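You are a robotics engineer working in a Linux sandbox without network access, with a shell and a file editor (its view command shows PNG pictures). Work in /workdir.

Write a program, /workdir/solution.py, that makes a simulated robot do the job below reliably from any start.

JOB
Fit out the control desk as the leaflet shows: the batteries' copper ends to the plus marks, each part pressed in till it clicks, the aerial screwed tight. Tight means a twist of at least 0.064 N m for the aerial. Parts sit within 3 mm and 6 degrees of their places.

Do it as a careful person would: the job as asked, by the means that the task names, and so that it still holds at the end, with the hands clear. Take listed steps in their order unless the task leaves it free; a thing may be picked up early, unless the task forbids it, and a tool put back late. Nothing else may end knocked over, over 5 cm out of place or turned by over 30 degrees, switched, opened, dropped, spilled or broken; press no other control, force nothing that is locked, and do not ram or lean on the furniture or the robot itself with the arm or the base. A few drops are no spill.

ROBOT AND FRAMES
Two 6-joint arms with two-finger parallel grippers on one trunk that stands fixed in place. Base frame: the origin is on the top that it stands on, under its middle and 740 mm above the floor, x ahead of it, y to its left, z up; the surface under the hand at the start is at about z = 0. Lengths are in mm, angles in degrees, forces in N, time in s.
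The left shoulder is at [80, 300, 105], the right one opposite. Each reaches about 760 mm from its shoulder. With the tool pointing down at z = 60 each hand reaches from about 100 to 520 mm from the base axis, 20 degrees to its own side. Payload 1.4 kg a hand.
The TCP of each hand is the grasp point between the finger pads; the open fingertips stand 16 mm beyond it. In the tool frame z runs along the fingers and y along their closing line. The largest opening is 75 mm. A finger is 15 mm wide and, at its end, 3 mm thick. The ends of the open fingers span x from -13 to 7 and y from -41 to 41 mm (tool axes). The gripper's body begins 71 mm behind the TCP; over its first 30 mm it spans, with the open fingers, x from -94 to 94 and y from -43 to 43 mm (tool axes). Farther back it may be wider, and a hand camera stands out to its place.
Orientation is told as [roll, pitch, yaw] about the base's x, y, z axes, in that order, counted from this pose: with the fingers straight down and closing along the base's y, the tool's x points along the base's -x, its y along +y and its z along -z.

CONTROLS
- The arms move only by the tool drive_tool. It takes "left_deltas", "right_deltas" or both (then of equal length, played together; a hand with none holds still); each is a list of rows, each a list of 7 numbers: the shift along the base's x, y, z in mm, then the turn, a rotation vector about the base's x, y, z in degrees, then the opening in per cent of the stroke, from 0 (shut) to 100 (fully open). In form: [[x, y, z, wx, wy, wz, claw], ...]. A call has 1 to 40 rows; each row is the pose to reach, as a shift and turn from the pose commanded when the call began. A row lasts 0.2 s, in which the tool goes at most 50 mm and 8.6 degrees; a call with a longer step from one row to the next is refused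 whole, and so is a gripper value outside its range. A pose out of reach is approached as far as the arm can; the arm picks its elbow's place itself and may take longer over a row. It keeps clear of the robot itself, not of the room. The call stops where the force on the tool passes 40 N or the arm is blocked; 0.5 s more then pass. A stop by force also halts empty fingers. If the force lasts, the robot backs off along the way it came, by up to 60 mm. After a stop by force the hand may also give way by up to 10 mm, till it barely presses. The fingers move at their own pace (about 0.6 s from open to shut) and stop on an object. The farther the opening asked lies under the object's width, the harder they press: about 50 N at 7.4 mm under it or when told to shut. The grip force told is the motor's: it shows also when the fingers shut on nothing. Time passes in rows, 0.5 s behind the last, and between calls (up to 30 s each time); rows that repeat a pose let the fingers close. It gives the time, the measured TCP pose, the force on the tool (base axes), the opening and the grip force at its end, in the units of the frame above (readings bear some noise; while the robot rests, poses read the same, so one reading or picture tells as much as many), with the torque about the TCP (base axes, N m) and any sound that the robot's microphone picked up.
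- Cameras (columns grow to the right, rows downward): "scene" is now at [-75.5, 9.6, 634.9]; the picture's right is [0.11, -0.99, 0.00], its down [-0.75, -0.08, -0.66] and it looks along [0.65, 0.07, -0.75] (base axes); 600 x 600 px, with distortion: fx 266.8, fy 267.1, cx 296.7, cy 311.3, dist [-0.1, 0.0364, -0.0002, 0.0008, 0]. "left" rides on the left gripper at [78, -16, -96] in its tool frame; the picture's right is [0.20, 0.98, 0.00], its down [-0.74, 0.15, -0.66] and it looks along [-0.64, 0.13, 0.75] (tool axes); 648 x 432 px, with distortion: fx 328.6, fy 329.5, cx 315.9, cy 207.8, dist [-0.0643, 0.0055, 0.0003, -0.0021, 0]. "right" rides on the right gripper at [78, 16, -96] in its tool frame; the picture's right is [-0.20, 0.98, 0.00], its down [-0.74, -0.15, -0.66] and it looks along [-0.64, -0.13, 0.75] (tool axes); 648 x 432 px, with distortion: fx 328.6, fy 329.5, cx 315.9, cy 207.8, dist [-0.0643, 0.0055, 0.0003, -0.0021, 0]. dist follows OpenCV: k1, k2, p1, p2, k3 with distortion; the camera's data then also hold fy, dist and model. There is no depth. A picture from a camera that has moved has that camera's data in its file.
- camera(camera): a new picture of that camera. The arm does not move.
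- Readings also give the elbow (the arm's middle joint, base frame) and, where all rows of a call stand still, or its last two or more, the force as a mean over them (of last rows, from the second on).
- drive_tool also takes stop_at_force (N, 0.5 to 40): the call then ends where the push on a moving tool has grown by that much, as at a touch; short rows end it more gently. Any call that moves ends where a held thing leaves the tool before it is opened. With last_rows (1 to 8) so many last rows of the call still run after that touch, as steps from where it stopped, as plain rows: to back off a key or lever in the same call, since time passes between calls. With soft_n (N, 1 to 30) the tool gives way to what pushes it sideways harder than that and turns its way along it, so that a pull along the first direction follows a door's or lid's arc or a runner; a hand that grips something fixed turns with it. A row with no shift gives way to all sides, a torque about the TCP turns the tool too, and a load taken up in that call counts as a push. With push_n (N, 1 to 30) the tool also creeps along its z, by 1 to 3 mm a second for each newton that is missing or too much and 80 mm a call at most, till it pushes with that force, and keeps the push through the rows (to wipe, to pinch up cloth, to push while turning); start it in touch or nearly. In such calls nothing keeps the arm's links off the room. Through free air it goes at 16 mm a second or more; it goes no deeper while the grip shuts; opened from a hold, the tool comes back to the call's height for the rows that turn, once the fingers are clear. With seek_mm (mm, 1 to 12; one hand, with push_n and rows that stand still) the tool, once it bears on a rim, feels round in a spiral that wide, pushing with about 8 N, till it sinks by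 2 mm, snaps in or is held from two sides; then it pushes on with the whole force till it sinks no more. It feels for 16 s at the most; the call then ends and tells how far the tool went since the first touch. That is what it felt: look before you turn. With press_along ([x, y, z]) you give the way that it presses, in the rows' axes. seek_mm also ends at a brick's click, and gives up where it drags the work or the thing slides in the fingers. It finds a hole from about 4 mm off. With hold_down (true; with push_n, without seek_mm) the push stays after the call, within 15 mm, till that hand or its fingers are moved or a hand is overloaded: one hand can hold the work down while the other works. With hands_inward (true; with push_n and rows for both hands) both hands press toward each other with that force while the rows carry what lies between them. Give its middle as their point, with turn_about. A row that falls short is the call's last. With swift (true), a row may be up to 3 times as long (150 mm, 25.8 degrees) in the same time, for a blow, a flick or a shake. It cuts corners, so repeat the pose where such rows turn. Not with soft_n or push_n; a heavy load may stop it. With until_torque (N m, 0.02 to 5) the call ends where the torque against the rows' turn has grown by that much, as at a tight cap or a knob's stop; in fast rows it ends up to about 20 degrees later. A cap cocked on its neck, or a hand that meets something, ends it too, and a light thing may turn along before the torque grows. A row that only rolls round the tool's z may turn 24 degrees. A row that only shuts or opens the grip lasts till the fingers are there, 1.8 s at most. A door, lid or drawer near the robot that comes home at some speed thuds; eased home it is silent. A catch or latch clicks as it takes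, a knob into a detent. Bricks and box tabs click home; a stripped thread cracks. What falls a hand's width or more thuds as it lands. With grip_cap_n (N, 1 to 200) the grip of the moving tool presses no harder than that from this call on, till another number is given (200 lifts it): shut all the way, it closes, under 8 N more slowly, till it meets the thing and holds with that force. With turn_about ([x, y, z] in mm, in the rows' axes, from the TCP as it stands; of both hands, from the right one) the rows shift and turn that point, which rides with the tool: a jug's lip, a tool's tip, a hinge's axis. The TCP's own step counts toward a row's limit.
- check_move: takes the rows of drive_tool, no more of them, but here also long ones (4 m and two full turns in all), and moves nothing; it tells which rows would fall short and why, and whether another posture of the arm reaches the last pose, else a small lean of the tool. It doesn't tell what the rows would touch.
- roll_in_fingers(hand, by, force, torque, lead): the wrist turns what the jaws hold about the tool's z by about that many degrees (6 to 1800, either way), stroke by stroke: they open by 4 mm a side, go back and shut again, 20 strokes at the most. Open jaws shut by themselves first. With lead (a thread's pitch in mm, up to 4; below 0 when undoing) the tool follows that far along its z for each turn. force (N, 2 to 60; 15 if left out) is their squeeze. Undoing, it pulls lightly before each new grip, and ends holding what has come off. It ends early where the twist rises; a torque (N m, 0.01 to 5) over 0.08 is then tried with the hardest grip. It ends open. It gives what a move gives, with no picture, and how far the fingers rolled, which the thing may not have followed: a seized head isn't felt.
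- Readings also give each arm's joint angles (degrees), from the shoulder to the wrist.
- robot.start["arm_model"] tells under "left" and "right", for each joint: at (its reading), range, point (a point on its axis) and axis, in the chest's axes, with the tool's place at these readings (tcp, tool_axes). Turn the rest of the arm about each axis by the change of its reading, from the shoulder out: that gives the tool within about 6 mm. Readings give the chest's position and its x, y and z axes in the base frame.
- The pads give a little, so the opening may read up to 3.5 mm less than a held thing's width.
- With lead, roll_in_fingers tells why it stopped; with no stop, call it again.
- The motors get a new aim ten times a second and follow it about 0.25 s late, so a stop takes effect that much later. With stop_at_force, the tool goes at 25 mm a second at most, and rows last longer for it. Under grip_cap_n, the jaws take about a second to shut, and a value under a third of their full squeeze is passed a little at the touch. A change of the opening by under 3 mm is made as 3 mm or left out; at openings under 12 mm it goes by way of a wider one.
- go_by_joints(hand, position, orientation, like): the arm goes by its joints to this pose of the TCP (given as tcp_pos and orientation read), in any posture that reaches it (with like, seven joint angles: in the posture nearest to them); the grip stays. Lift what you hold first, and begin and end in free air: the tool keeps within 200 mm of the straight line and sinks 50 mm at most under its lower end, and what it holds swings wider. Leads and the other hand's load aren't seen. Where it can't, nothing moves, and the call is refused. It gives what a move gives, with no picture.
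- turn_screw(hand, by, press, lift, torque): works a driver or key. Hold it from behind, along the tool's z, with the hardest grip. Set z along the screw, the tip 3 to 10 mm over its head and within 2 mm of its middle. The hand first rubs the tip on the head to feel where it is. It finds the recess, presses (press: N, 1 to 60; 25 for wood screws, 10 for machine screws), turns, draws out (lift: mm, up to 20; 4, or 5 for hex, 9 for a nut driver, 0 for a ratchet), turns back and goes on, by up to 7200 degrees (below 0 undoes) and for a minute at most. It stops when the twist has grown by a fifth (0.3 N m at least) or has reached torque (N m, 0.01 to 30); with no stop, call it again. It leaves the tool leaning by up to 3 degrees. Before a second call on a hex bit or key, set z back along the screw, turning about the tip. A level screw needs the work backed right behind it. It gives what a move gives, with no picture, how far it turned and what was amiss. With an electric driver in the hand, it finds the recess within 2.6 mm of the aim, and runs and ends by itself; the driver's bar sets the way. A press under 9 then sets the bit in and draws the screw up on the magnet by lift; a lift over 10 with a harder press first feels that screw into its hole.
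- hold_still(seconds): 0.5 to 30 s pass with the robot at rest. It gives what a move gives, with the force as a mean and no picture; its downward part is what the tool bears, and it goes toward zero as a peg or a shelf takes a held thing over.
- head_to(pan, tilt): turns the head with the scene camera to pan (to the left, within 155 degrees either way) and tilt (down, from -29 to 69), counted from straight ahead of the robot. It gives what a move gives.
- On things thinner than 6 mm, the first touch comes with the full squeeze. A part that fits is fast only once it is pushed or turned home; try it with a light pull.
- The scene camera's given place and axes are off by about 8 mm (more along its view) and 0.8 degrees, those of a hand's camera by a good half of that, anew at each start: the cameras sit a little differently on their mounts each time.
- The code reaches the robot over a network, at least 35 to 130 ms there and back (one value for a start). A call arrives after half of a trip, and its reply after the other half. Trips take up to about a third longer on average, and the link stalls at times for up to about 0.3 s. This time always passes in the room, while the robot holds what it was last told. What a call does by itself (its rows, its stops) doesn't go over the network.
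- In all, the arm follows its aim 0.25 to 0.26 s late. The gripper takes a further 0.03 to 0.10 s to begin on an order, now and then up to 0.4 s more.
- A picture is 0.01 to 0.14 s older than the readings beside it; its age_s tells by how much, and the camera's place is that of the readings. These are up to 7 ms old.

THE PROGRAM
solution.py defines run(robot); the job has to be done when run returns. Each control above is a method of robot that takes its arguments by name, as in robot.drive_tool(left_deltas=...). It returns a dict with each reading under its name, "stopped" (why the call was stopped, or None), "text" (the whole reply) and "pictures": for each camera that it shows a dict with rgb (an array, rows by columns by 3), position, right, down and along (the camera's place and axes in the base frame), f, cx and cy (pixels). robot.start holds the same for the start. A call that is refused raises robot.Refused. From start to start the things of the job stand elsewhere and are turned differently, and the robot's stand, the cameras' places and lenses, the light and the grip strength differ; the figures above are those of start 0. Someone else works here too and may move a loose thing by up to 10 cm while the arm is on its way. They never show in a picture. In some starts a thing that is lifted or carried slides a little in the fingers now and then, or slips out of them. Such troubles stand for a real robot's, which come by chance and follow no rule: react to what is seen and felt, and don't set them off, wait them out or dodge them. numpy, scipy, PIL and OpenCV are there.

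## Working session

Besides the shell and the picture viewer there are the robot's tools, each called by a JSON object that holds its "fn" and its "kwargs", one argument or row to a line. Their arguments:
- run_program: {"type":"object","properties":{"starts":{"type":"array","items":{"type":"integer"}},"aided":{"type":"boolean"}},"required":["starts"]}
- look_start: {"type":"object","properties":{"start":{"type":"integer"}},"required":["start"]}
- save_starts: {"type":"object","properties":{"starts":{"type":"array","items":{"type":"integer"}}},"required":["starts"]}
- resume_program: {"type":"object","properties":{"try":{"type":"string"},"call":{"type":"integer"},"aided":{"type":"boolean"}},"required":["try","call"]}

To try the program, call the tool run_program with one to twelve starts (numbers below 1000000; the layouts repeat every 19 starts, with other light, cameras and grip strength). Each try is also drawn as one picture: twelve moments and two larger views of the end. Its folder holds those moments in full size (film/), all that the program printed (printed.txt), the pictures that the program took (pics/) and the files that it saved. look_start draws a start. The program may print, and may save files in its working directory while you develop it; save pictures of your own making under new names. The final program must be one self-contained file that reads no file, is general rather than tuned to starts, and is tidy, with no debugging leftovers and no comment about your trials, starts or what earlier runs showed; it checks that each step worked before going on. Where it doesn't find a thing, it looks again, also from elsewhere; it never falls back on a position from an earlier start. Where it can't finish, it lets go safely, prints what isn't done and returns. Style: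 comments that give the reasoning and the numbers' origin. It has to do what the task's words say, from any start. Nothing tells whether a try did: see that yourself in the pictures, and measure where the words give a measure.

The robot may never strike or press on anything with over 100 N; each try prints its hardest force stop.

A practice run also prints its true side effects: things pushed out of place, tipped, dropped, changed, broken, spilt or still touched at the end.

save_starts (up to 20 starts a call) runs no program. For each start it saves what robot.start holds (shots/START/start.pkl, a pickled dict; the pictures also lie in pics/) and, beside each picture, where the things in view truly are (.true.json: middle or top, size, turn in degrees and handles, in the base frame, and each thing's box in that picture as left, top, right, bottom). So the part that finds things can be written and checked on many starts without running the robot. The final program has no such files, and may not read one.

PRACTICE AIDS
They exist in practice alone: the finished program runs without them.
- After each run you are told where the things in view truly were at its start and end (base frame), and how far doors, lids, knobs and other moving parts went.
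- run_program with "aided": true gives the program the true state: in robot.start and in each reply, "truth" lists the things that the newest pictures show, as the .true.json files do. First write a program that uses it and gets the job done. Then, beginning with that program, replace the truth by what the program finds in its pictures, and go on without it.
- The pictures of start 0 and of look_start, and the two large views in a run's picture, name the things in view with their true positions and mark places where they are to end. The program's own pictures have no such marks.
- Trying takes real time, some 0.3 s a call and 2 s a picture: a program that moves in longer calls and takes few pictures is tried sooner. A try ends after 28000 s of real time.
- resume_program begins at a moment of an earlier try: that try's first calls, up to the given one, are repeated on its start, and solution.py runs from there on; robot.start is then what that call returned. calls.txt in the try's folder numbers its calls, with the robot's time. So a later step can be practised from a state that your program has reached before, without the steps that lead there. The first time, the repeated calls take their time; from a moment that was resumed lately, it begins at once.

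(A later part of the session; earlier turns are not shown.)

```bash
cd /workdir && cat src/40_hand.py src/45_desk.py src/46_room.py src/47_parts.py
```

```text
# ---------------------------------------------------------------------------
# The hand as its own camera sees it (tool frame; the right hand is the left's mirror image)
# ---------------------------------------------------------------------------

OPEN = 75.0
TIP = 16.0  # the fingertips lie this far beyond the TCP
FRONT = 6.4  # x of the fingers' flat side, which faces the camera

# A finger's outline as (x, distance from its pad, z), triangulated from pictures at several openings.
FINGER_OUTER = [(FRONT, 2.7, TIP), (FRONT, 7.6, -11.9), (FRONT, 23.7, -50.4)]
FINGER_BACK = [(-4.2, 0.0, TIP), (-19.4, 0.0, -1.7), (-68.3, 3.6, -55.0)]


def nominal_mount(hand):
    """The hand camera's pose in the tool frame, as the robot reports it."""
    side = SIDE[hand]
    mount = shift(78.2, -16.3 * side, -96.5)
    axes = [[0.2029 * side, 0.9792, 0.0], [-0.7386, 0.153 * side, -0.6568], [-0.6428, 0.1331 * side, 0.7544]]
    mount[:3, :3] = Rotation.from_matrix(np.transpose(axes)).as_matrix()
    return mount


def finger_points(points, side, width):
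    return (np.array(points, float) + [0, width / 2, 0]) * [1, side, 1]


class FingerOutline:
    """The open fingers' outline: it tells how the camera really sits on its mount."""

    def __init__(self, hand, width):
        lines = []
        for side in (-1, 1):
            outer, back = finger_points(FINGER_OUTER, side, width), finger_points(FINGER_BACK, side, width)
            for a, b, outward, part in ((outer[0], outer[1], [0, side, 0], 0.8), (outer[1], outer[2], [0, side, 0], 0.85),
                                        (back[0], back[1], [-1, 0, 1], 0.9), (back[1], back[2], [-1, 0, 1], 0.6)):
                lines.append(Edges.line(a + 0.12 * (b - a), a + part * (b - a), outward, "darker", 2.0))
            tip = finger_points([(FRONT, 0, TIP)], side, width)[0]
            if side == SIDE[hand]:  # only the finger farther from the camera shows its tip's end
                lines.append(Edges.line(tip, back[0], [0, 0, 1], "darker", 1.2, 2.0))
        self.outline = Edges.joined(lines)

    def edges(self, eye):
        return self.outline


FINGER_SOLIDS = {
    side: [Solid(finger_points(corners, side, 0.0), "dark", 8.0) for corners in (
        [(FRONT, 0, TIP), (FRONT, 0, -12), *FINGER_OUTER[:2], *FINGER_BACK[:2], (-4.2, 2.7, TIP), (-28, 0, -12), (-28, 7.6, -12)],
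        [(FRONT, 0, -12), (-28, 0, -12), (-28, 7.6, -12), *FINGER_OUTER[1:], (FRONT, 0, -70), (FRONT, 26, -62),
         (FRONT, 26, -70), (-70, 0, -55), (-70, 24, -55)])]
    for side in (-1, 1)}
HAND_RAIL = [block((-40, 7), (-66, 66), (-72, -59), "dark")]


def cover_hand(view, tool, width):
    for side, solids in FINGER_SOLIDS.items():
        view.cover(solids, tool @ shift(y=side * width / 2), 3)
    view.cover(HAND_RAIL, tool, 3)


def find_mount(hand, pictures):
    """The camera's true pose on the hand, from pictures with open fingers.

    Averaging them blurs the backgrounds away and leaves the fingers sharp.
    """
    view = View(dict(pictures[0], rgb=np.mean([p["rgb"] for p in pictures], 0)), nominal_mount(hand))
    model = FingerOutline(hand, OPEN)
    # Mounts are off by some 4 mm (more along the view) and 0.5 degrees.
    across, along = np.arange(-12, 12.1, 1.2), np.arange(-18, 18.1, 3.0)
    steps = np.stack(grid(across, across, along), 1) @ view.pose[:3, :3].T
    points, _, normals, _ = view.edges_of(model, np.eye(4))
    scores = edge_scores(view, edge_field(view, 2.0), view.project(points + steps[:, None]), normals)
    fits = [fit(model, shift(*steps[k]), [view], [8, 8, 8, 0.2, 0.2, 0.2], (5, 3, 2, 2)) for k in np.argsort(-scores)[:6]]
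    best = max(fits, key=lambda f: f.share)
    return inverse(best.pose) @ view.pose, best.share


# ---------------------------------------------------------------------------
# The control desk. Its frame: the middle of its top face, x toward KEY and PITCH,
# y toward the row of sockets. Sizes were measured from hand-camera pictures.
# ---------------------------------------------------------------------------

BOARD_TOP = 9.0
DESK_HEIGHT = 38.0
DESK_TOP = BOARD_TOP + DESK_HEIGHT
DESK_HALF = (117.0, 67.0)
BAY, BAY_HALF, BAY_FLOOR = (0.0, -18.0), (59.0, 39.0), -22.0
COVER_TOP = 2.8
CRADLES = [(x, y) for y in (-1.0, -35.0) for x in (-28.0, 28.0)]
STICK_POCKETS = [(-89.0, -18.0), (89.0, -18.0)]
AERIAL_STUD, RADIO_POCKET, TRIM_SHAFT, KEY_HOLE = (-90.0, 44.0), (-32.0, 44.0), (34.0, 44.0), (88.0, 44.0)
DESK_BLOCKS = [((-117, -59), (-67, 67), 0), ((59, 117), (-67, 67), 0), ((-59, 59), (-67, -57), 0), ((-59, 59), (21, 67), 0),
               ((-59, 59), (-57, 21), BAY_FLOOR)]  # four round the bay and one under it: x, y, top
DESK_BODY = [block(x, y, (2 - DESK_HEIGHT, top - 0.5), "pale") for x, y, top in DESK_BLOCKS]
DESK_BULK = ([box(np.eye(4), x, y, (-DESK_HEIGHT, top)) for x, y, top in DESK_BLOCKS]
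             + [drum(shift(*TRIM_SHAFT), 4, (0, 14)), drum(shift(*AERIAL_STUD), 4, (0, 11))])


class DeskOutline:
    """The desk's rims and printed marks."""

    def __init__(self):
        self.bay_covered = False
        self.top = Edges.joined(
            [Edges.rectangle((*centre, 0), (16, 16), "darker", 3.0) for centre in STICK_POCKETS]
            + [Edges.rectangle((*RADIO_POCKET, 0), (22, 11), "darker", 3.0),
               Edges.circle((*KEY_HOLE, 0), 9.3, "red", 24),
               Edges.rectangle((0, 0, 0), DESK_HALF, "any", 6.0, 7.0)])
        self.bay = Edges.rectangle((*BAY, 0), BAY_HALF, "darker", 4.0)
        self.marks = Edges.joined([Edges.rectangle((*centre, -21.7), (22.9, 5.86), "darker", 4.0) for centre in CRADLES])

    def edges(self, eye):
        if self.bay_covered:
            return self.top
        points = self.marks.points
        at_rim = points + (eye - points) * (-points[:, 2] / (eye[2] - points[:, 2]))[:, None]
        return Edges.joined([self.top, self.bay, self.marks[(abs(at_rim[:, :2] - BAY) < np.array(BAY_HALF) - 1).all(1)]])


def desk_pose(x, y, yaw):
    return shift(x, y, DESK_TOP) @ rot_z(yaw)


def desk_from_above(view, board):
    """The desk's rough (x, y, yaw) in a wide picture, by its pale top with the bay in it, and a score."""
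    def template(local):
        beyond = (abs(local) - DESK_HALF).max(1)
        top = (beyond < 0) & (abs(local - BAY) > BAY_HALF).any(1)
        return np.where(top, 1.0, np.where(beyond < 0, -0.2, -0.7 * (beyond < 16)))

    # The search ends short of the board's far edge, as the leaflet behind it is pale too.
    pose, score = match_plan(view, view.like("pale"), board @ shift(z=DESK_HEIGHT), ((-230, 130), (-310, 310)),
                             template, np.arange(0, 360, 4.0))
    # The outline looks the same turned by half a turn; the rims inside tell the two apart.
    pose = desk_pose(*pose[:2, 3], heading(pose[:2, 0]))
    fits = [fit(DeskOutline(), pose @ rot_z(flip), [view], [10, 10, 0.1, 0.1, 0.1, 4], (3, 2, 1.5)) for flip in (0, 180)]
    pose = max(fits, key=lambda f: f.count).pose
    return np.array([*pose[:2, 3], heading(pose[:2, 0])]), score


def search_desk(model, view, pose, span, turn):
    """Fits the desk in a hand's picture where it may be off by span mm and turn degrees."""
    points, _, normals, _ = view.edges_of(model, pose)
    points, normals = points[::2] - pose[:3, 3], normals[::2]
    across = np.arange(-span, span + 0.1, 3.0)
    shifts = np.stack(grid(across, across, [-8.0, 0.0, 8.0]), 1)
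    field, starts = edge_field(view, 2.5), []
    for yaw in np.arange(-turn, turn + 0.1, 2.5):
        scores = edge_scores(view, field, view.project(apply(rot_z(yaw), points) + pose[:3, 3] + shifts[:, None]), normals)
        starts += [(scores[k], np.r_[shifts[k], 0, 0, yaw]) for k in np.argsort(-scores)[:3]]
    starts.sort(key=lambda s: -s[0])
    return max((fit(model, nudged(pose, step), [view], [10, 10, 10, 4, 4, 4], (10, 7, 4, 3, 2)) for _, step in starts[:6]),
               key=lambda f: f.count)


def desk_balance(view, desk):
    """The gains that make the desk's bare top grey in this camera."""
    pixels = view.project(apply(desk, np.c_[(*grid(np.arange(-110, 111, 10.0), (-62, 26, 62)), np.zeros(69))]))
    return neutralising(view.lookup(view.picture["rgb"], pixels[view.shows(pixels)]))


def plus_evidence(view, desk):
    """For each cradle, how much more copper-coloured its printed battery is at the +x end than at the other."""
    x, y = grid(np.arange(9.0, 22.0, 1.5), (-4.5, -3, 3, 4.5))  # beside the white signs
    eye, evidence = apply(inverse(desk), [view.eye])[0], []
    for cradle in CRADLES:
        points = np.array([np.c_[end * x, y, np.zeros(len(x))] for end in (1, -1)]) + (*cradle, BAY_FLOOR)
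        at_rim = points + (eye - points) * (-BAY_FLOOR / (eye[2] - BAY_FLOOR))
        pixels = view.project(apply(desk, points))
        copper = view.lookup(np.maximum(view.like("copper"), view.like("orange")), pixels)
        copper *= view.shows(pixels) & (abs(at_rim[..., :2] - BAY) < BAY_HALF).all(-1)
        evidence.append(copper[0].mean() - copper[1].mean())
    return np.array(evidence)


class Calibration:
    """A Kalman filter for where the hands truly are, fed by their views of the desk.

    The tool's true pose differs from the read one mainly by a steady offset of each joint,
    plus a small shift of the arm's base. The desk's (x, y, yaw) is estimated along with them.
    """

    SLOTS = {"left": slice(0, 9), "right": slice(9, 18)}
    DESK = slice(18, 21)

    def __init__(self, desk):
        self.state = np.r_[np.zeros(18), desk]
        # The desk's first pose comes from the scene camera, whose place is only known roughly.
        self.cover = np.diag(np.square([1, 1, 1, 2.5, 2.5, 2.5, 4, 4, 2] * 2 + [15, 15, 2]))

    @property
    def desk(self):
        return desk_pose(*self.state[self.DESK])

    def move_desk(self, pose):
        self.state[self.DESK] = *pose[:2, 3], heading(pose[:2, 0])

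    def tool(self, hand, q, state=None):
        """The true tool pose at the read joint angles q."""
        own = (self.state if state is None else state)[self.SLOTS[hand]]
        return shift(*own[6:]) @ forward(hand, q + own[:6])

    def joints(self, hand, tool):
        """The joint angles that are read when the tool truly is at this pose."""
        own = self.state[self.SLOTS[hand]]
        return solve(hand, shift(*-own[6:]) @ tool) - own[:6]

    def learn(self, hand, q, seen):
        """Takes in the desk as fitted in a picture that was placed by the present calibration."""
        tool = self.tool(hand, q)

        def miss(state):
            return gap(tool @ inverse(self.tool(hand, q, state)) @ desk_pose(*state[self.DESK]), seen.pose)

        # Steady offsets explain the readings to about 0.6 mm and 0.15 degrees.
        noise = np.linalg.inv(seen.information + 1e-3 * np.eye(6)) + np.diag(np.square([0.7] * 3 + [0.17] * 3))
        state = self.state
        for _ in range(2):
            now = miss(state)
            slope = np.stack([(now - miss(state + 0.01 * e)) / 0.01 for e in np.eye(21)], 1)
            expected = slope @ self.cover @ slope.T + noise
            innovation = now + slope @ (state - self.state)
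            gain = self.cover @ slope.T @ np.linalg.inv(expected)
            state = self.state + gain @ innovation
        surprise = innovation @ np.linalg.solve(expected, innovation)
        self.state, self.cover = state, self.cover - gain @ slope @ self.cover
        return surprise


# ---------------------------------------------------------------------------
# What stands round the desk: the board with its holders, and the leaflet.
# Both frames have x away from the robot.
# ---------------------------------------------------------------------------

BOARD_HALF = (150.0, 310.0)
LEVEL = [8, 8, 2, 0.3, 0.3, 2]  # how far a fit may move a big thing that stands level
PLUG_STAND = (-108.0, -250.0)
BOARD_SLAB = box(np.eye(4), (-150, 150), (-310, 310), (-BOARD_TOP, 0))
STAND_BLOCK = box(shift(*PLUG_STAND), (-14, 14), (-16, 16), (0, 14))
STAND_BODY = [block((-122, -94), (-266, -234), (0, 13.5), "any")]
PEGS = [drum(shift(30, 278), 3, (0, 11))]  # the aerial's, and those that keep the batteries from rolling
PEGS += [box(shift(row + side, y), (-2, 2), (-2, 2), (0, 2.5)) for row in (-111, -65, -19, 27) for side in (-8.3, 8.3) for y in (186, 224)]
ZONE_MARGIN = (150.0, 130.0)  # parts may have rolled or been moved this far off the board
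BESIDE_BOARD = [box(np.eye(4), (-400, 400), y, (0, 100)) for y in ((-700, -430), (430, 700))]  # other people's things
UNSEEN = box(np.eye(4), (100, 600), (-600, 600), (0, 102))  # the standing aerial is the tallest part
LEAFLET_LEAN = rot_y(30)
LEAFLET_SHEET = box(LEAFLET_LEAN, (0, 60), (-210, 210), (0, 305))
LEAFLET_BODY = [Solid(apply(LEAFLET_LEAN, list(itertools.product((1, 20), (-210, 210), (0, 305)))), "pale", 50)]


class Outline:
    """A model whose edges are the same from everywhere."""

    def __init__(self, *edges):
        self.outline = Edges.joined(edges)

    def edges(self, eye):
        return self.outline


MAT_OUTLINE = Outline(Edges.rectangle((0, 0, 0), np.array(BOARD_HALF) - 3, "mat", 8.0, 6.0))
_corners = apply(LEAFLET_LEAN, [(0, -210, 150), (0, -210, 1), (0, 210, 1), (0, 210, 150)])
LEAFLET_OUTLINE = Outline(*[Edges.line(a, b, outward, "pale", 6.0, 4.0) for a, b, outward in zip(
    _corners, _corners[1:], ((0, -1, 0), (0, 0, -1), (0, 1, 0)))])


def board_from_above(view):
    def template(local):
        beyond = (abs(local) - BOARD_HALF).max(1)
        return np.where(beyond < 0, 1.0, -2.0 * (beyond < 30))

    pose, score = match_plan(view, view.like("mat"), shift(z=BOARD_TOP), ((-80, 680), (-560, 560)), template, np.arange(-24, 25, 3.0))
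    return fit(MAT_OUTLINE, pose, [view], LEVEL, (6, 4, 3, 2)), score


def leaflet_from_above(view, board):
    """The leaflet stands behind the board: pale inside its foot and lower sides, not pale outside."""
    edges = LEAFLET_OUTLINE.outline[LEAFLET_OUTLINE.outline.points[:, 2] < 70][::2]
    x, y, yaw = grid(np.arange(0, 140, 5.0), np.arange(-280, 281, 8.0), np.arange(-16, 17, 4.0))
    poses = board @ shift(BOARD_HALF[0] + x, y, -BOARD_TOP) @ rot_z(yaw)
    pale = cv2.GaussianBlur(view.like("pale"), (0, 0), 1.0)
    inside, outside = (view.lookup(pale, view.project(apply(poses, edges.points + k * edges.outward))) for k in (-6, 8))
    return fit(LEAFLET_OUTLINE, poses[np.argmax((inside - outside).sum(1))], [view], LEVEL, (4, 3, 2))


# ---------------------------------------------------------------------------
# The parts. Each has its own frame, with z up as it sits on the desk. Outlines were
# fitted to hand-camera pictures from several sides; they are true to about 0.2 mm.
# ---------------------------------------------------------------------------

STILL = np.eye(4)
PAD_X = -1.0  # the middle of the pads near the tips


def grasp(point, yaw, tilt, reach):
    """The tool's pose on a part, closing on point; the tips end reach beyond it."""
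    return shift(*point) @ rot_z(yaw) @ rot_y(tilt) @ TOOL_DOWN @ shift(-PAD_X, 0, reach - TIP)


def grasps(points, yaws, tilts, reaches, width):
    return [(grasp(*choice), width) for choice in itertools.product(points, yaws, tilts, reaches)]


def spread_out(points, spacing):
    """Some of the points, such that none of the others is farther than spacing from one."""
    chosen, distance = [], norm(points - points.mean(0)) + spacing
    while distance.max() > spacing:
        chosen.append(points[distance.argmax()])
        distance = np.minimum(distance, norm(points - chosen[-1])) if len(chosen) > 1 else norm(points - chosen[0])
    return np.array(chosen)


class Kind:
    """What is known of one kind of part.

    solids: the first has the colour that is looked for first. bulk: its boxes, for keeping clear.
    rests: the ways it can lie on level ground, the usual ones first. steady: which of them to set it down in.
    twins: turns that leave it the same for gripping and fitting.
    holds: (tool pose, width) of its grasps.
    lip: the height of a foot that isn't part of its outline.
    """

    def __init__(self, name, solids, bulk, rests, twins, holds, creases=False, lip=0.0, steady=(0, 1)):
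        self.name, self.bulk, self.twins, self.lip = name, bulk, np.array(twins), lip
        self.shape, self.colour = Shape(solids, creases), solids[0].colour
        self.mark = np.concatenate([solid.corners for solid in solids if solid.colour == self.colour])
        self.middle = (self.shape.corners.min(0) + self.shape.corners.max(0)) / 2
        self.rests = [rest @ shift(*-self.middle) for rest in rests]
        self.rests = [shift(z=lip - apply(rest, self.shape.corners)[:, 2].min()) @ rest for rest in self.rests]
        self.steady = [rest for order, rest in enumerate(self.rests) if order in steady]
        self.holds, self.widths = (np.array(column) for column in zip(*holds))
        self.rims = np.concatenate([solid.samples[::2, 0] for solid in solids])
        self.skin = spread_out(np.concatenate([solid.samples[:, 0] for solid in solids]), 7.0)
        self.spheres = np.c_[self.skin, np.ones(len(self.skin))]
        self.fill = [(solid.colour, spread_out(0.7 * solid.samples[:, 0] + 0.3 * solid.corners.mean(0), 5.0))
                     for solid in solids]


def lying(solid):
    return Solid(apply(rot_y(90), solid.corners), solid.colour)


ALL_ROUND = rot_z(np.arange(0, 360, 15))
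SQUARE = (0, 90, 180, 270)


def either_way(*angles):
    return sorted({sign * angle for angle in angles for sign in (1, -1)}, key=abs)


BATTERY = Kind(
    "battery",
    [lying(lathed([(7.9, 6.8), (23.2, 6.8), (23.7, 6.3)], "copper")), lying(lathed([(-25, 6.3), (-24.5, 6.8), (7.9, 6.8)], "dark"))],
    [drum(rot_y(90), 7, (-25, 25))], [STILL], rot_x([0, 8, -8, 16, -16]),
    grasps([(0, 0, 0)], (0, 180), either_way(0, 12, 24), (4.0,), 14.0)
    + grasps([(0, 0, 0)], (90, 270), either_way(0, 20, 40), (3.0,), 50.0))  # by its ends, out of tight places
COVER = Kind(
    "battery cover",
    [block((-62, 62), (-42, 42), (6.2, 9), "slate"), block((-21.7, 21.7), (-6.5, 6.5), (9, 21.8), "slate")],
    [box(STILL, (-62, 62), (-42, 42), (0, 9)), box(STILL, (-22, 22), (-6.5, 6.5), (9, 22))], [STILL], rot_z([0, 180]),
    grasps([(0, 0, 17)], (0, 180), either_way(0, 12, 24), (4.5,), 13.0), creases=True, lip=6.2)
RADIO = Kind(
    "radio module",
    [chamfered((-21.6, 21.6), (-10.6, 10.6), (0, 34), 2.2, 0.7, "blue"), chamfered((-15, -9), (5, 15.1), (0, 33.7), 2.0, 0, "blue")],
    [box(STILL, (-21.6, 21.6), (-10.6, 10.6), (0, 34)), box(STILL, (-15, -9), (10, 15.1), (0, 34))],
    [STILL, rot_x(90), rot_y(-8.4) @ rot_x(-90), rot_y(90), rot_y(-90), rot_x(180)], [STILL],
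    grasps([(0, 0, 26)], (90, 270), either_way(0, 18, 35, 45, 55), (6.0,), 43.2)
    + grasps([(0, 0, 17)], (90, 270), either_way(70, 90, 110), (5.0,), 43.2)
    + grasps([(6, 0, 26)], (0,), either_way(0, 15), (8.0,), 21.2) + grasps([(11, 0, 26)], (180,), either_way(0, 15), (8.0,), 21.2),
    creases=True)
KNOB = Kind(
    "trim knob",
    [lathed([(3, 11.8), (16.6, 11.8), (19, 10.7)], "green"), lathed([(0, 13.1), (2.4, 13.1), (4, 11.8)], "green")],
    [drum(STILL, 12, (0, 19))], [STILL, rot_x(95), rot_x(180)], ALL_ROUND,
    grasps([(0, 0, 12)], (0,), either_way(0, 15, 30, 45, 55, 90), (6.0,), 23.6))
PLUG = Kind(
    "arming plug",
    [lathed([(17, 7.1), (30, 7.1)], "red"), lathed([(28.5, 7.1), (30.2, 8.8), (34.1, 8.8), (36, 6.7)], "red"),
     lathed([(13, 8.6), (16, 8.6), (17.5, 7.1)], "red"), lathed([(0, 3), (1, 3.9), (13, 3.9)], "gold")],
    [drum(STILL, 8.8, (13, 36)), drum(STILL, 4, (0, 13))], [STILL, rot_x(90.5), rot_x(180)], ALL_ROUND,
    grasps([(0, 0, 32)], (0,), either_way(0, 15, 30), (8.0,), 17.6)
    + grasps([(0, 0, 32)], (0,), either_way(45, 55, 70, 90, 110), (4.5,), 17.6), steady=(1,))  # upright only in its stand
JOYSTICK = Kind(
    "joystick module",
    [lathed([(44.2, 4), (46.2, 7.9), (53.5, 7.9), (56, 5.4)], "orange"), chamfered((-15.6, 15.6), (-15.6, 15.6), (0, 24.5), 1.5, 0, "dark"),
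     lathed([(24.5, 11), (28.5, 8.3), (31, 3.5)], "dark")],
    [box(STILL, (-15.6, 15.6), (-15.6, 15.6), (0, 24.5)), drum(STILL, 8, (24.5, 56))], [STILL, rot_x(90)], rot_z(SQUARE),
    grasps([(0, 0, 21)], (0,), either_way(0, 15), (4.5,), 31.2)
    + grasps([(0, 0, 17)], (0,), either_way(30, 40, 50, 60, 75, 90, 110), (7.0,), 31.2))
AERIAL = Kind(
    "aerial",
    [lathed([(0, 8.1), (0.9, 8.9), (14, 8.9)], "gold"), lathed([(14, 7), (30.8, 6.9), (35.8, 5)], "dark"),
     lathed([(30.8, 5.05), (88, 3.95), (92, 2.4)], "dark")],
    [drum(STILL, 9, (0, 31)), drum(STILL, 5, (31, 92))], [STILL, rot_x(93.6)], ALL_ROUND,
    grasps([(0, 0, 27)], (0,), (0,), (4.0,), 14.0) + grasps([(0, 0, 25)], (0,), either_way(40, 45, 50, 70, 90), (4.0,), 14.0))
KINDS = (BATTERY, COVER, RADIO, KNOB, PLUG, JOYSTICK, AERIAL)  # in the leaflet's order


class Seat:
    """A part's place on the desk. depth: how far above it the part meets its socket."""

    def __init__(self, kind, place, height, depth):
        self.kind, self.local, self.depth = kind, shift(*place, height), depth
        self.filled = False


def all_seats():
    return ([Seat(BATTERY, place, -13, 10) for place in CRADLES]
            + [Seat(COVER, BAY, -6.2, 6.2), Seat(RADIO, RADIO_POCKET, -14, 14), Seat(KNOB, TRIM_SHAFT, 2.5, 11.5),
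               Seat(PLUG, KEY_HOLE, -13, 13)]
            + [Seat(JOYSTICK, place, -14, 14) for place in STICK_POCKETS] + [Seat(AERIAL, AERIAL_STUD, 3, 8)])
```

```bash
cd /workdir && cat src/48_finding.py src/50_space.py src/55_arm.py
```

```text
# ---------------------------------------------------------------------------
# Finding a loose part: blobs of its colour, then guesses at how it lies, then edge fits
# ---------------------------------------------------------------------------


class Ground:
    """What parts lie on: the table, and terraces on it given as (pose of the top, half sizes)."""

    def __init__(self, *terraces):
        self.terraces = terraces
        self.levels = [0.0] + [pose[2, 3] for pose, _ in terraces]

    def height(self, points):
        flat = points.reshape(-1, 3)
        height = np.zeros(len(flat))
        for pose, half in self.terraces:
            height[(abs(apply(inverse(pose), flat)[:, :2]) < half).all(1)] = pose[2, 3]
        return height.reshape(points.shape[:-1])

    def lift(self, kind, poses):
        """How far a part at each of the poses has to go up (or down) to just touch what is under it."""
        points = apply(poses, kind.rims)
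        height = self.height(points)
        under = height < apply(poses, [kind.middle])[..., 2] + 5  # anything higher is a wall beside it
        return (np.where(under, height, 0.0) + kind.lip - points[..., 2]).max(-1)


def come_to_rest(kind, pose, ground):
    """Lowers a part that lies level onto the ground, or tips it over an edge."""
    middle = apply(pose, [kind.middle])[0]
    tips = [STILL]
    if np.ptp(ground.height(apply(pose, kind.rims))) > 0:
        tips += [rot_z(way) @ rot_y(angle) @ rot_z(-way) for angle in range(2, 22, 2)
                 for way in heading(pose[:2, 0]) + np.array((0, 180) if kind is BATTERY else SQUARE)]
    poses = shift(*middle) @ np.array(tips) @ shift(*-middle) @ pose
    lift = ground.lift(kind, poses)
    return shift(z=lift.min()) @ poses[lift.argmin()]


def colour_match(view, kind, poses):
    """For each pose, how well the picture has the part's colours where they would be."""
    matches = []
    for colour in dict(kind.fill):
        pixels = view.project(apply(poses, np.concatenate([points for own, points in kind.fill if own == colour])))
        shown = view.shows(pixels)
        matches.append(((view.lookup(view.like(colour), pixels) * shown).sum(-1) + 0.5) / (shown.sum(-1) + 1))
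    return np.mean(matches, 0)


# The word on the radio's top, a millimetre to each character.
RADIO_LABEL = ("#####....#....####...#...###..",
               "##.##...###...##.##..#..##.##.",
               "#...##..###...#...#######...##",
               "#####..#####..#...#######...##",
               "#####..#####..#...####.##...##",
               "#..##..##..#####.##..#..##.##.",
               "#...#..#...#..####...#...###..")


def label_match(view, pose):
    """The correlation of the picture with the word on the radio's top; 0 if that face doesn't show."""
    ink = np.array([[letter == "#" for letter in row] for row in RADIO_LABEL], float)
    y, x = grid(np.arange(3, -4, -1), np.arange(-14.5, 15))
    points = np.c_[x, y, np.full(len(x), 34)]
    shown = view.sees(apply(pose, points))
    if unit(view.eye - apply(pose, points).mean(0)) @ pose[:3, 2] < 0.2 or shown.mean() < 0.5:
        return 0.0
    slips = shift(*grid(*[np.arange(-2, 2.1, 0.5)] * 2))  # the pose may be that far off
    rgb = view.lookup(view.rgb, view.project(apply(pose @ slips, points[shown])))
    return np.corrcoef(ink.ravel()[shown], rgb[..., 0] / (rgb[..., 2] + 0.02))[0, 1:].max()


def right_way_round(view, pose):
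    """The radio's outline is nearly the same four ways round; the word on its top tells them apart."""
    fits = [fit_loose(view, RADIO, pose @ shift(z=17) @ turn @ shift(z=-17), 4.0)
            for turn in (STILL, rot_x(180), rot_y(180), rot_z(180))]
    matches = [label_match(view, each.pose) for each in fits]
    if max(matches) > 0.5:
        return [fits[np.argmax(matches)]]
    for each in fits:  # a bare end face is the underside; with neither end in view it stays in doubt
        facing = unit(view.eye - apply(each.pose, [RADIO.middle])[0]) @ each.pose[:3, 2]
        legible = norm(view.eye - pose[:3, 3]) < 260 and each.pose[2, 2] > -0.5
        each.score *= np.interp(facing * legible, [-0.45, -0.25, 0.25, 0.45], [0.85, 0.55, 0.55, 0.3])
    return fits


def judged(view, kind, found):
    """Adds a score of 0..1 to a fit: edges found and colours met, less where much of the part is hidden."""
    seen = view.sees(apply(found.pose, kind.skin)).mean()
    found.score = found.share * min(1.0, colour_match(view, kind, found.pose) / 0.75) * ramp(seen, 0.1, 0.6)
    found.view = view
    return found


def fit_loose(view, kind, pose, reach=5.0):
    """Fits a part that rests on something. reach: how many mm it may be off."""
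    tipped = min(angle_between(pose[2, :3], rest[2, :3]) for rest in kind.rests) > 1.5
    lean = 4.0 if tipped else 1.0
    pixels = max(3.0, reach * view.focal[0] / norm(pose[:3, 3] - view.eye))
    return judged(view, kind, fit(kind.shape, pose, [view], [10, 10, 2.5, lean, lean, 15], (pixels, pixels / 2 + 1, 2.5, 2)))


def blobs(view, kind):
    """The pixels of each patch of the part's colour that has about the right size."""
    mask = (view.like(kind.colour) > 0.45) & (view.blocked == 0)
    mask = cv2.morphologyEx(mask.astype(np.uint8), cv2.MORPH_CLOSE, np.ones((5, 5), np.uint8))
    for outline in cv2.findContours(mask, cv2.RETR_EXTERNAL, cv2.CHAIN_APPROX_SIMPLE)[0]:
        area, pixels = cv2.contourArea(outline), outline[:, 0].astype(float)
        if area > 6:
            spot = view.on_plane([pixels.mean(0)], 20.0)
            distance = norm(spot[0] - view.eye)
            full = np.prod(np.sort(np.ptp(kind.mark, axis=0))[1:]) * (view.focal[0] / distance) ** 2
            if 0.1 * full < area < 3.5 * full and distance < 900:
                yield pixels


COMPASS = rot_z(np.arange(0, 360, 30))[:, :2, 0]


def guesses(view, kind, blob, rest, ground, height):
    """The likeliest poses of a part that lies so on ground of this height, if the blob is its mark."""
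    reach = (blob @ COMPASS.T).max(0)
    middle = 2 * reach @ COMPASS / len(COMPASS)
    ray = view.rays([middle])[0]
    poses = rot_z(np.arange(0, 360, 10)) @ rest
    marks = apply(poses, [(kind.mark.min(0) + kind.mark.max(0)) / 2])[:, 0]
    spot = view.on_plane([middle], marks[0, 2] + height)
    if height not in ground.height(spot + np.c_[10 * COMPASS, np.zeros(len(COMPASS))]):
        return
    poses[:, :3, 3] += spot - marks
    misfit = abs((view.project(apply(poses, kind.mark)) @ COMPASS.T).max(1) - reach).mean(1) / np.ptp(blob, axis=0).mean()
    match = colour_match(view, kind, poses) - misfit
    peaks = np.flatnonzero((match >= np.roll(match, 1)) & (match >= np.roll(match, -1)) & (match > 0.35))
    for pose in poses[peaks[np.argsort(-match[peaks])][:3 if kind is RADIO else 1]]:
        rested = come_to_rest(kind, pose, ground)
        yield shift(*ray[:2] * (rested - pose)[2, 3] / ray[2]) @ rested


def find_loose(view, kind, ground, wanted):
    """Fits for the parts of this kind that lie on the ground, at places for which wanted() holds."""
    if kind is COVER:
        return find_cover(view, ground, wanted)
    found = []
    for blob in blobs(view, kind):
        if not wanted(view.on_plane([blob.mean(0)] * 3, np.array([10.0, 35.0, 60.0]))).any():
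            continue
        fits = []
        for (order, rest), height in itertools.product(enumerate(kind.rests), ground.levels):
            for pose in guesses(view, kind, blob, rest, ground, height):
                if wanted(apply(pose, [kind.middle]))[0]:
                    fits.append(fit_loose(view, kind, pose))
                    fits[-1].score *= 1.0 if order < 2 else 0.9  # the odd ways only come of a fall
        if not fits:
            continue
        best = max(fits, key=lambda f: f.score * f.count**0.3)
        if kind is RADIO:
            fits = right_way_round(view, best.pose)
        elif kind is JOYSTICK and best.pose[2, 2] > 0.9:  # its round cap says nothing of its turn
            fits += [fit_loose(view, kind, best.pose @ rot_z(turn)) for turn in (22, 45, 68)]
        found.append(max(fits, key=lambda f: f.score * f.count**0.3))
    return found


def find_cover(view, ground, wanted):
    """The cover is nearly the mat's colour, so its guesses come from its outline."""
    rim = Edges.rectangle((0, 0, 9), (62, 42), "any", 12.0)
    plate = np.c_[(*grid((-45, -15, 15, 45), (-28, 28)), np.full(8, 9))]
    x, y = grid(np.arange(40, 560, 6.0), np.arange(-520, 520, 6.0))
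    spots = np.c_[x, y, np.zeros(len(x))]
    spots[:, 2] = np.where(ground.height(spots) > BOARD_TOP, DESK_TOP, BOARD_TOP)  # it spans the bay
    spots = spots[view.sees(spots + 20 * UP) & wanted(spots) & (norm(spots - view.eye) < 520)]
    slate = cv2.blur(view.like("slate"), (9, 9))
    spots = spots[view.lookup(slate, view.project(spots + 15 * UP)) > 0.25]
    if not len(spots):
        return []
    field, starts = edge_field(view, 2.0), []
    for turn in rot_z(np.arange(0, 180, 5)):
        points = apply(turn, rim.points) + spots[:, None]
        pixels = view.project(points)
        along = unit(view.project(points + apply(turn, rim.along)) - pixels)
        scores = edge_scores(view, field, pixels, along[..., ::-1] * [1, -1])
        scores *= view.lookup(slate, view.project(apply(turn, plate) + spots[:, None])).mean(1) + 0.3
        starts.append((scores.max(), shift(*spots[scores.argmax()]) @ turn))
    starts.sort(key=lambda start: -start[0])
    fits = [fit_loose(view, COVER, rested, 7.0) for _, pose in starts[:3] for rested in (pose, come_to_rest(COVER, pose, ground))]
    return [max(fits, key=lambda f: f.score)]


def slide(x, z, swing):
    """How a part can move between flat pads, which pinch it 8 mm beyond the TCP."""
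    return shift(x, 0, z + 8) @ rot_y(swing) @ shift(z=-8)


SLIDES = [slide(*move) for move in ((0, 0, 0), (5, 0, 0), (-5, 0, 0), (0, 5, 0), (0, -5, 0), (0, 10, 0))]
SLIDES += [slide(0, 0, swing) for swing in either_way(7, 15, 28)]
WIDE_SWINGS = [slide(0, 0, swing) for swing in either_way(42, 56, 70, 85)]


def support(view, kind, pose):
    """-1..1: each rim that is there speaks for the pose, each wrong colour just inside or outside of one against it."""
    _, pixels, normals, colours = view.edges_of(kind.shape, pose)
    if len(pixels) < 8:
        return -1.0
    found, clear = view.nearest_edges(pixels, normals, colours, 2)
    evidence = clear * ramp(abs(found), 1.4, 0.6)
    for colour in set(colours) - {"any", "slate"}:
        chosen = colours == colour
        inside, outside = ([view.lookup(view.like(colour), pixels[chosen] + way * k * normals[chosen]) for k in (2, 3.5)] for way in (-1, 1))
        # Glints spoil the colour inside a true rim, and much that lies behind a part is dark.
        own, beyond = np.max(inside, 0), np.min(outside, 0) * (colour != "dark")
        evidence[chosen] = (evidence[chosen] * (0.3 + 0.7 * own) - (1 - evidence[chosen]) * (1 - own)) * (1 - beyond) - 0.4 * beyond
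    return evidence.sum() / (len(evidence) + 3)


def find_in_hand(view, kind, tool, in_hand, earlier):
    """How a part lies in the fingers: (pose in the tool's frame, support).

    earlier: how it lay in the pictures since it was taken. A change from those has to be plain
    to be believed, as holes and printed marks behind the part offer edges of the same shape.
    """
    turn = np.kron(np.eye(2), tool[:3, :3])

    def fitted(start, mm):
        spread = np.array([mm, 0.2, mm, 0.3, 2 * mm, 0.3] if earlier else [mm, 0.7, mm, 1.5, 2 * mm, 1.5])
        found = fit(kind.shape, tool @ start, [view], turn @ np.diag(spread**-2) @ turn.T, (3 * mm + 2, 2 * mm + 1, 3, 2))
        return inverse(tool) @ found.pose

    def doubt(pose):
        mm = min(norm(apply(pose, kind.skin) - apply(before, kind.skin)).mean() for before in [in_hand, *earlier])
        return min(0.06 * mm, 0.12 + 0.01 * mm, 0.25) + 0.04 * (mm > 0) if earlier else min(0.015 * mm, 0.2)

    def best_of(poses):
        return max(((pose, support(view, kind, tool @ pose)) for pose in poses), key=lambda each: each[1] - doubt(each[0]))

    pose, score = best_of([*earlier[::-1], fitted(in_hand, 1.2)])
    for moves, enough in ((SLIDES, 0.85), (WIDE_SWINGS, 0.3)):
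        if score < enough:
            pose, score = best_of([pose, *[fitted(move @ in_hand, 2.5) for move in moves]])
    return pose, score


# ---------------------------------------------------------------------------
# Keeping clear: the arm is a set of spheres (x, y, z, radius), all else is boxes and drums
# ---------------------------------------------------------------------------

FAR = 40.0  # clearances are only told apart up to here

# One finger, with y counted from its pad: points on its skin near the tip, spheres farther up.
# It is a broad blade, flat toward the camera and flaring to a heel on the other side.
FINGER_SPHERES = np.array(
    [(x, y, z, 0.0) for z, back, thick in ((16, -4.2, 2.7), (7, -12, 4.3), (-2, -19.5, 5.9), (-12, -28, 7.6))
     for x in (FRONT, (FRONT + back) / 2, back) for y in (0, thick)]
    + [(x, r, z, r + 2) for z, back, r in ((-24, -41, 6.5), (-38, -60, 9.0), (-54, -80, 13.0))
       for x in np.linspace(FRONT - r, back + r, 3)]
    + [(-88, y, -57, 8.0) for y in (6, 21)])
BODY_SPHERES = np.array(
    [(x, y, -75, 17.0) for x in (-79, -44, -9) for y in (-30, 0, 30)]
    + [(-44, 0, z, 33.0) for z in (-110, -145, -180)] + [(-82, 0, -98, 17.0), (20, 0, -128, 20.0)])


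def carried(pose, spheres):
    centres = apply(pose, spheres[:, :3])
    return np.concatenate([centres, np.broadcast_to(spheres[:, 3:], centres.shape[:-1] + (1,))], -1)


def hand_spheres(hand, width):
    fingers = [(FINGER_SPHERES + [0, width / 2, 0, 0]) * [1, side, 1, 1] for side in (-1, 1)]
    return np.concatenate([*fingers, BODY_SPHERES, [(88, -18 * SIDE[hand], -108, 20.0), (54, -11 * SIDE[hand], -119, 16.0)]])


def link_spheres(hand, q):
    """Spheres along the forearm and the wrist."""
    _, elbow, pitch, _, _ = link_frames(hand, q)
    forearm = np.array([(x, 0, FOREARM[1], 38.0) for x in np.linspace(60, FOREARM[0], 5)])
    return np.concatenate([carried(elbow, forearm), carried(pitch, np.array([(40, 0, 20, 36.0), (65, 0, 68, 46.0)]))], -2)


def clearance(spheres, boxes, far=FAR):
    """The least distance from a set of spheres, or from each set of a stack, to any of the boxes; far at the most."""
    flat = spheres.reshape(-1, 4)
    room, low, bottom = np.full(len(flat), float(far)), np.arange(len(flat)), flat[:, 2] - flat[:, 3]
    extents = [abs(pose[:3, :3]) @ half[[0, -2, -1]] + far for pose, half in boxes]
    for (pose, half), extent in sorted(zip(boxes, extents), key=lambda each: -each[0][0][2, 3] - each[1][2]):
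        middle = pose[:3, 3]
        low = low[bottom[low] < middle[2] + extent[2]]  # the boxes come tallest first
        near = low[abs(flat[low, 1] - middle[1]) - flat[low, 3] < extent[1]]
        near = near[abs(flat[near, 0] - middle[0]) - flat[near, 3] < extent[0]]
        local = (flat[near, :3] - middle) @ pose[:3, :3]
        beyond = (abs(local) if len(half) == 3 else np.c_[norm(local[:, :2]), abs(local[:, 2])]) - half
        distance = norm(np.maximum(beyond, 0)) + np.minimum(beyond.max(1), 0) - flat[near, 3]
        room[near] = np.minimum(room[near], distance)
    return room.reshape(spheres.shape[:-1]).min(-1)


def arm_boxes(hand, q):
    """Boxes round an arm that stands still."""
    shoulder, elbow, pitch, yaw, tool = link_frames(hand, q)
    return [box(shoulder, (-45, 45), (-50, 50), (0, UPPER_ARM + 45)), box(elbow, (0, 280), (-45, 45), (-20, 100)),
            box(pitch, (0, 115), (-45, 45), (-45, 100)), box(tool, (-95, 110), (-65, 65), (-170, TIP))]


def own_clearance(hand, q):
    """How far the hand is from where the robot would refuse to bring it nearer to itself. Three balls
    and the robot's parts as rods are fitted to the answers of check_move, good to about 15 mm."""
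    shoulder, *_, tool = link_frames(hand, q)
    balls = carried(tool, np.array([(-28, 0, -72, 92.0), (74, -17 * SIDE[hand], -120, 59), (-10, 0, 0, 60)]))
    centres, foot = balls[..., :3], BASE[hand]

    def beside(points, low, high):
        return norm(points - np.clip(points, low, high))

    upper_arm = beside(apply(inverse(shoulder), centres), (9, 0, 2), (9, 0, UPPER_ARM))
    base, plate = beside(centres - foot, (0, 0, 0), (0, 0, 72)) - 19, beside(centres - foot, (0, -85, 30), (0, 85, 30))
    pole, beam = beside(centres, (-27, 0, 0), (-27, 0, 700)), beside(centres, (0, -300, 12), (0, 300, 12))
    return (np.min([upper_arm, base, plate, pole, beam], 0) - balls[..., 3]).min(-1)


TABLE = box(np.eye(4), (-300, 900), (-900, 900), (-100, 0))
CAMERA_POLE = drum(np.eye(4), 45, (0, 700))
BASE_PLATES = [box(shift(*foot), (-37, 37), (-100, 100), (0, 10)) for foot in BASE.values()]
ARM_FEET = [([lathed([(0, 40), (130, 40)], "dark", sides=8)], shift(*foot)) for foot in BASE.values()]


# ---------------------------------------------------------------------------
# Moving one arm. Poses handed to an Arm are true ones; it turns them into readings.
# ---------------------------------------------------------------------------

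ROW_MM, ROW_DEGREES = 42.0, 8.0  # a little under what one row may do
JOINT_STIFFNESS = np.array([80.0, 140.0, 70.0, 10.0, 10.0, 10.0])  # N m / rad, from pressing on a firm top


def poses_between(start, end, mm, degrees):
    """Evenly spaced poses on the straight way to end, the last being end."""
    step = gap(start, end)
    count = int(max(1, np.ceil(norm(step[:3]) / mm), np.ceil(norm(step[3:]) / degrees)))
    return [nudged(start, step * (k + 1) / count) for k in range(count)]


def joints_between(hand, start, end):
    """Joint angles on the straight way through joint space, one row apart."""
    probe = forward(hand, np.linspace(start, end, 9))
    turns = np.degrees(Rotation.from_matrix(probe[1:, :3, :3] @ np.swapaxes(probe[:-1, :3, :3], 1, 2)).magnitude())
    rows = 8 * max(norm(np.diff(probe[:, :3, 3], axis=0)).max() / ROW_MM, turns.max() / ROW_DEGREES)
    return np.linspace(start, end, int(np.ceil(max(rows, abs(end - start).max() / 12, 1))) + 1)[1:]


class Setback(Exception):
    """A step didn't work out; the job goes on from whatever is seen next."""


class Stopped(Setback):
    """A call ended before its last row."""


class OutOfReach(Setback):
    pass


class Arm:
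    def __init__(self, robot, hand, calibration):
        self.robot, self.hand, self.calibration = robot, hand, calibration
        self.mount, self.balance = nominal_mount(hand), np.ones(3)
        self.opening = OPEN  # as asked for
        self.load = None  # the Thing in the fingers
        self.in_hand = STILL  # its pose in the tool's frame
        self.earlier = []  # how it has been seen to lie there
        self.sounds = []
        self.note(robot.start)
        self.aim = self.read  # the commanded pose, which the rows count from

    def listen(self, reply):
        self.sounds += [line for line in reply.get("text", "").splitlines() if line.startswith("heard")]
        return reply

    @property
    def clicked(self):
        return any(word in sound for sound in self.sounds for word in ("snap", "click"))

    def note(self, reply):
        self.read = shift(*reply[self.hand + "_tcp_pos"])
        turn = Rotation.from_euler("xyz", reply[self.hand + "_orientation"], degrees=True)
        self.read[:3, :3] = turn.as_matrix() @ TOOL_DOWN[:3, :3]
        self.q = solve(self.hand, self.read)
        self.width = reply[self.hand + "_gripper_width"]
        self.force, self.moment = np.array(reply[self.hand + "_wrist_force"]), np.array(reply[self.hand + "_moment"])

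    @property
    def tool(self):
        return self.calibration.tool(self.hand, self.q)

    def reading_for(self, tool):
        reading = forward(self.hand, self.calibration.joints(self.hand, tool))
        if not np.isfinite(reading).all():
            raise OutOfReach("a pose is out of reach")
        return reading

    def spheres(self, opening=0.0):
        """The hand and what it holds, in the tool's frame."""
        own = hand_spheres(self.hand, max(self.width, opening))
        return own if self.load is None else np.r_[own, carried(self.in_hand, self.load.kind.spheres)]

    def rows(self, aims):
        return [[*map(float, gap(self.aim, aim)), 100 * self.opening / OPEN] for aim in aims]

    def play(self, aims, opening=None, **options):
        """Drives through the aims, one a row. The fingers go to a new opening half way."""
        aims = [pose for a, b in zip([self.aim, *aims], aims) for pose in poses_between(a, b, 48.0, 8.4)]
        kept = len(aims) // 2
        while len(aims):
            rows = self.rows(aims[:40])
            if opening is not None and kept < len(rows):
                self.opening = float(np.clip(opening, 0, OPEN))
                rows[max(kept, 0):] = self.rows(aims[max(kept, 0):40])
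            # A rotation vector wraps round at half a turn, so a call ends before that.
            count = next((k for k, row in enumerate(rows) if norm(row[3:6]) > 170), len(rows))
            reply = self.listen(self.robot.drive_tool(**{self.hand + "_deltas": rows[:count]}, **options))
            self.note(reply)
            self.aim, aims, kept = aims[count - 1], aims[count:], kept - count
            if reply["stopped"]:
                self.aim = self.read
                raise Stopped(reply["stopped"])
            if "out of reach" in reply["text"]:
                self.aim = self.read
                raise OutOfReach("the arm fell short of a pose")

    def along(self, route):
        """The aims along a route of read joint angles."""
        route = [solve(self.hand, self.aim), *route]
        return forward(self.hand, np.concatenate([joints_between(self.hand, a, b) for a, b in zip(route, route[1:])]))

    def follow(self, route, opening=None):
        """Drives through free air."""
        self.play(self.along(route), opening)
        mm, degrees = apart(self.aim, self.read)
        if mm > 6 or degrees > 2.5:  # more than friction explains: an earlier stop has moved the commanded pose
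            self.aim = self.read

    def allows(self, aims):
        """Whether the robot itself would go through these aims. It only has to be asked near its own body."""
        if own_clearance(self.hand, solve(self.hand, np.array(aims))).min() > 45:
            return True
        return "short" not in self.listen(self.robot.check_move(**{self.hand + "_deltas": self.rows(aims)}))["text"]

    def can_pass(self, route, tools):
        """Whether it would follow the route and then go through these poses."""
        aims = self.along(route)
        return self.allows([*aims[::-1][::len(aims) // 30 + 1][::-1], *self.reading_for(tools)])

    def straight(self, tool, mm=12.0):
        self.play(poses_between(self.aim, self.reading_for(tool), mm, 5.0))

    def ease(self, tool, steps):
        """Goes to the pose in a few short calls. Friction leaves the hand a millimetre or two
        off its command, so each call also makes up for most of the last one's miss."""
        start, way = self.read, gap(self.read, self.reading_for(tool))
        for done in range(steps):
            miss = gap(self.read, nudged(start, way * done / steps))
            self.play(poses_between(self.aim, nudged(self.aim, way / steps + 0.7 * miss), 6.0, 3.0))
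        log("    ease miss", gap(self.tool, tool))  #DEV

    def lower(self, most):
        """Goes straight down in short steps until the hand no longer follows. Friction alone can hold back one step, but not two."""
        heights = [np.inf, self.read[2, 3]]
        for _ in np.arange(0, most, 2.5):
            self.play([shift(z=-2.5) @ self.aim])
            heights.append(self.read[2, 3])
            if heights[-3] - heights[-1] < 2.0:
                break

    def pushing(self, aim, force):
        """The command that makes the soft joints push the held part straight down while the hand stays at aim."""
        q = solve(self.hand, aim)
        tools = forward(self.hand, q + np.r_[np.zeros((1, 6)), 0.1 * np.eye(6)])
        heights = apply(tools @ self.in_hand, [self.load.kind.middle])[:, 0, 2]
        levers = np.degrees(heights[0] - heights[1:]) / 0.1 / 1000  # m
        return forward(self.hand, np.clip(q + np.degrees(force * levers / JOINT_STIFFNESS), JOINT_MIN + 1, JOINT_MAX - 1))

    def grip(self, opening, **options):
        self.play([self.aim], opening, **options)

    def view(self, picture, tool=None):
        tool = self.tool if tool is None else tool
        view = View(picture, tool @ self.mount, self.balance)
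        cover_hand(view, tool, self.width)
        return view

    def look(self):
        return self.view(self.listen(self.robot.camera(camera=self.hand))["pictures"][self.hand])


class Push:
    """A downward push on the held part, from where the arm has been lined up."""

    def __init__(self, arm):
        self.arm, self.rest, self.force = arm, arm.aim, 0.0

    def to(self, force):
        arm = self.arm
        self.rest = shift(z=arm.read[2, 3] - self.rest[2, 3]) @ self.rest  # it follows the part as that sinks
        aims = [arm.aim]
        for step in np.linspace(self.force, force, max(4, int(abs(force - self.force) / 5) + 2))[1:]:
            aims += poses_between(aims[-1], arm.pushing(self.rest, step), 25.0, ROW_DEGREES)
        if force > self.force and not arm.allows(aims):
            raise OutOfReach("the arm can't push there")
        self.force = force
        arm.play(aims[1:] + aims[-1:])

    def release(self):
        """The links bend under a hard push, so the height at rest is only read under a light one."""
        if self.force > 8:
            self.to(2.0)
        self.to(0.0)
```

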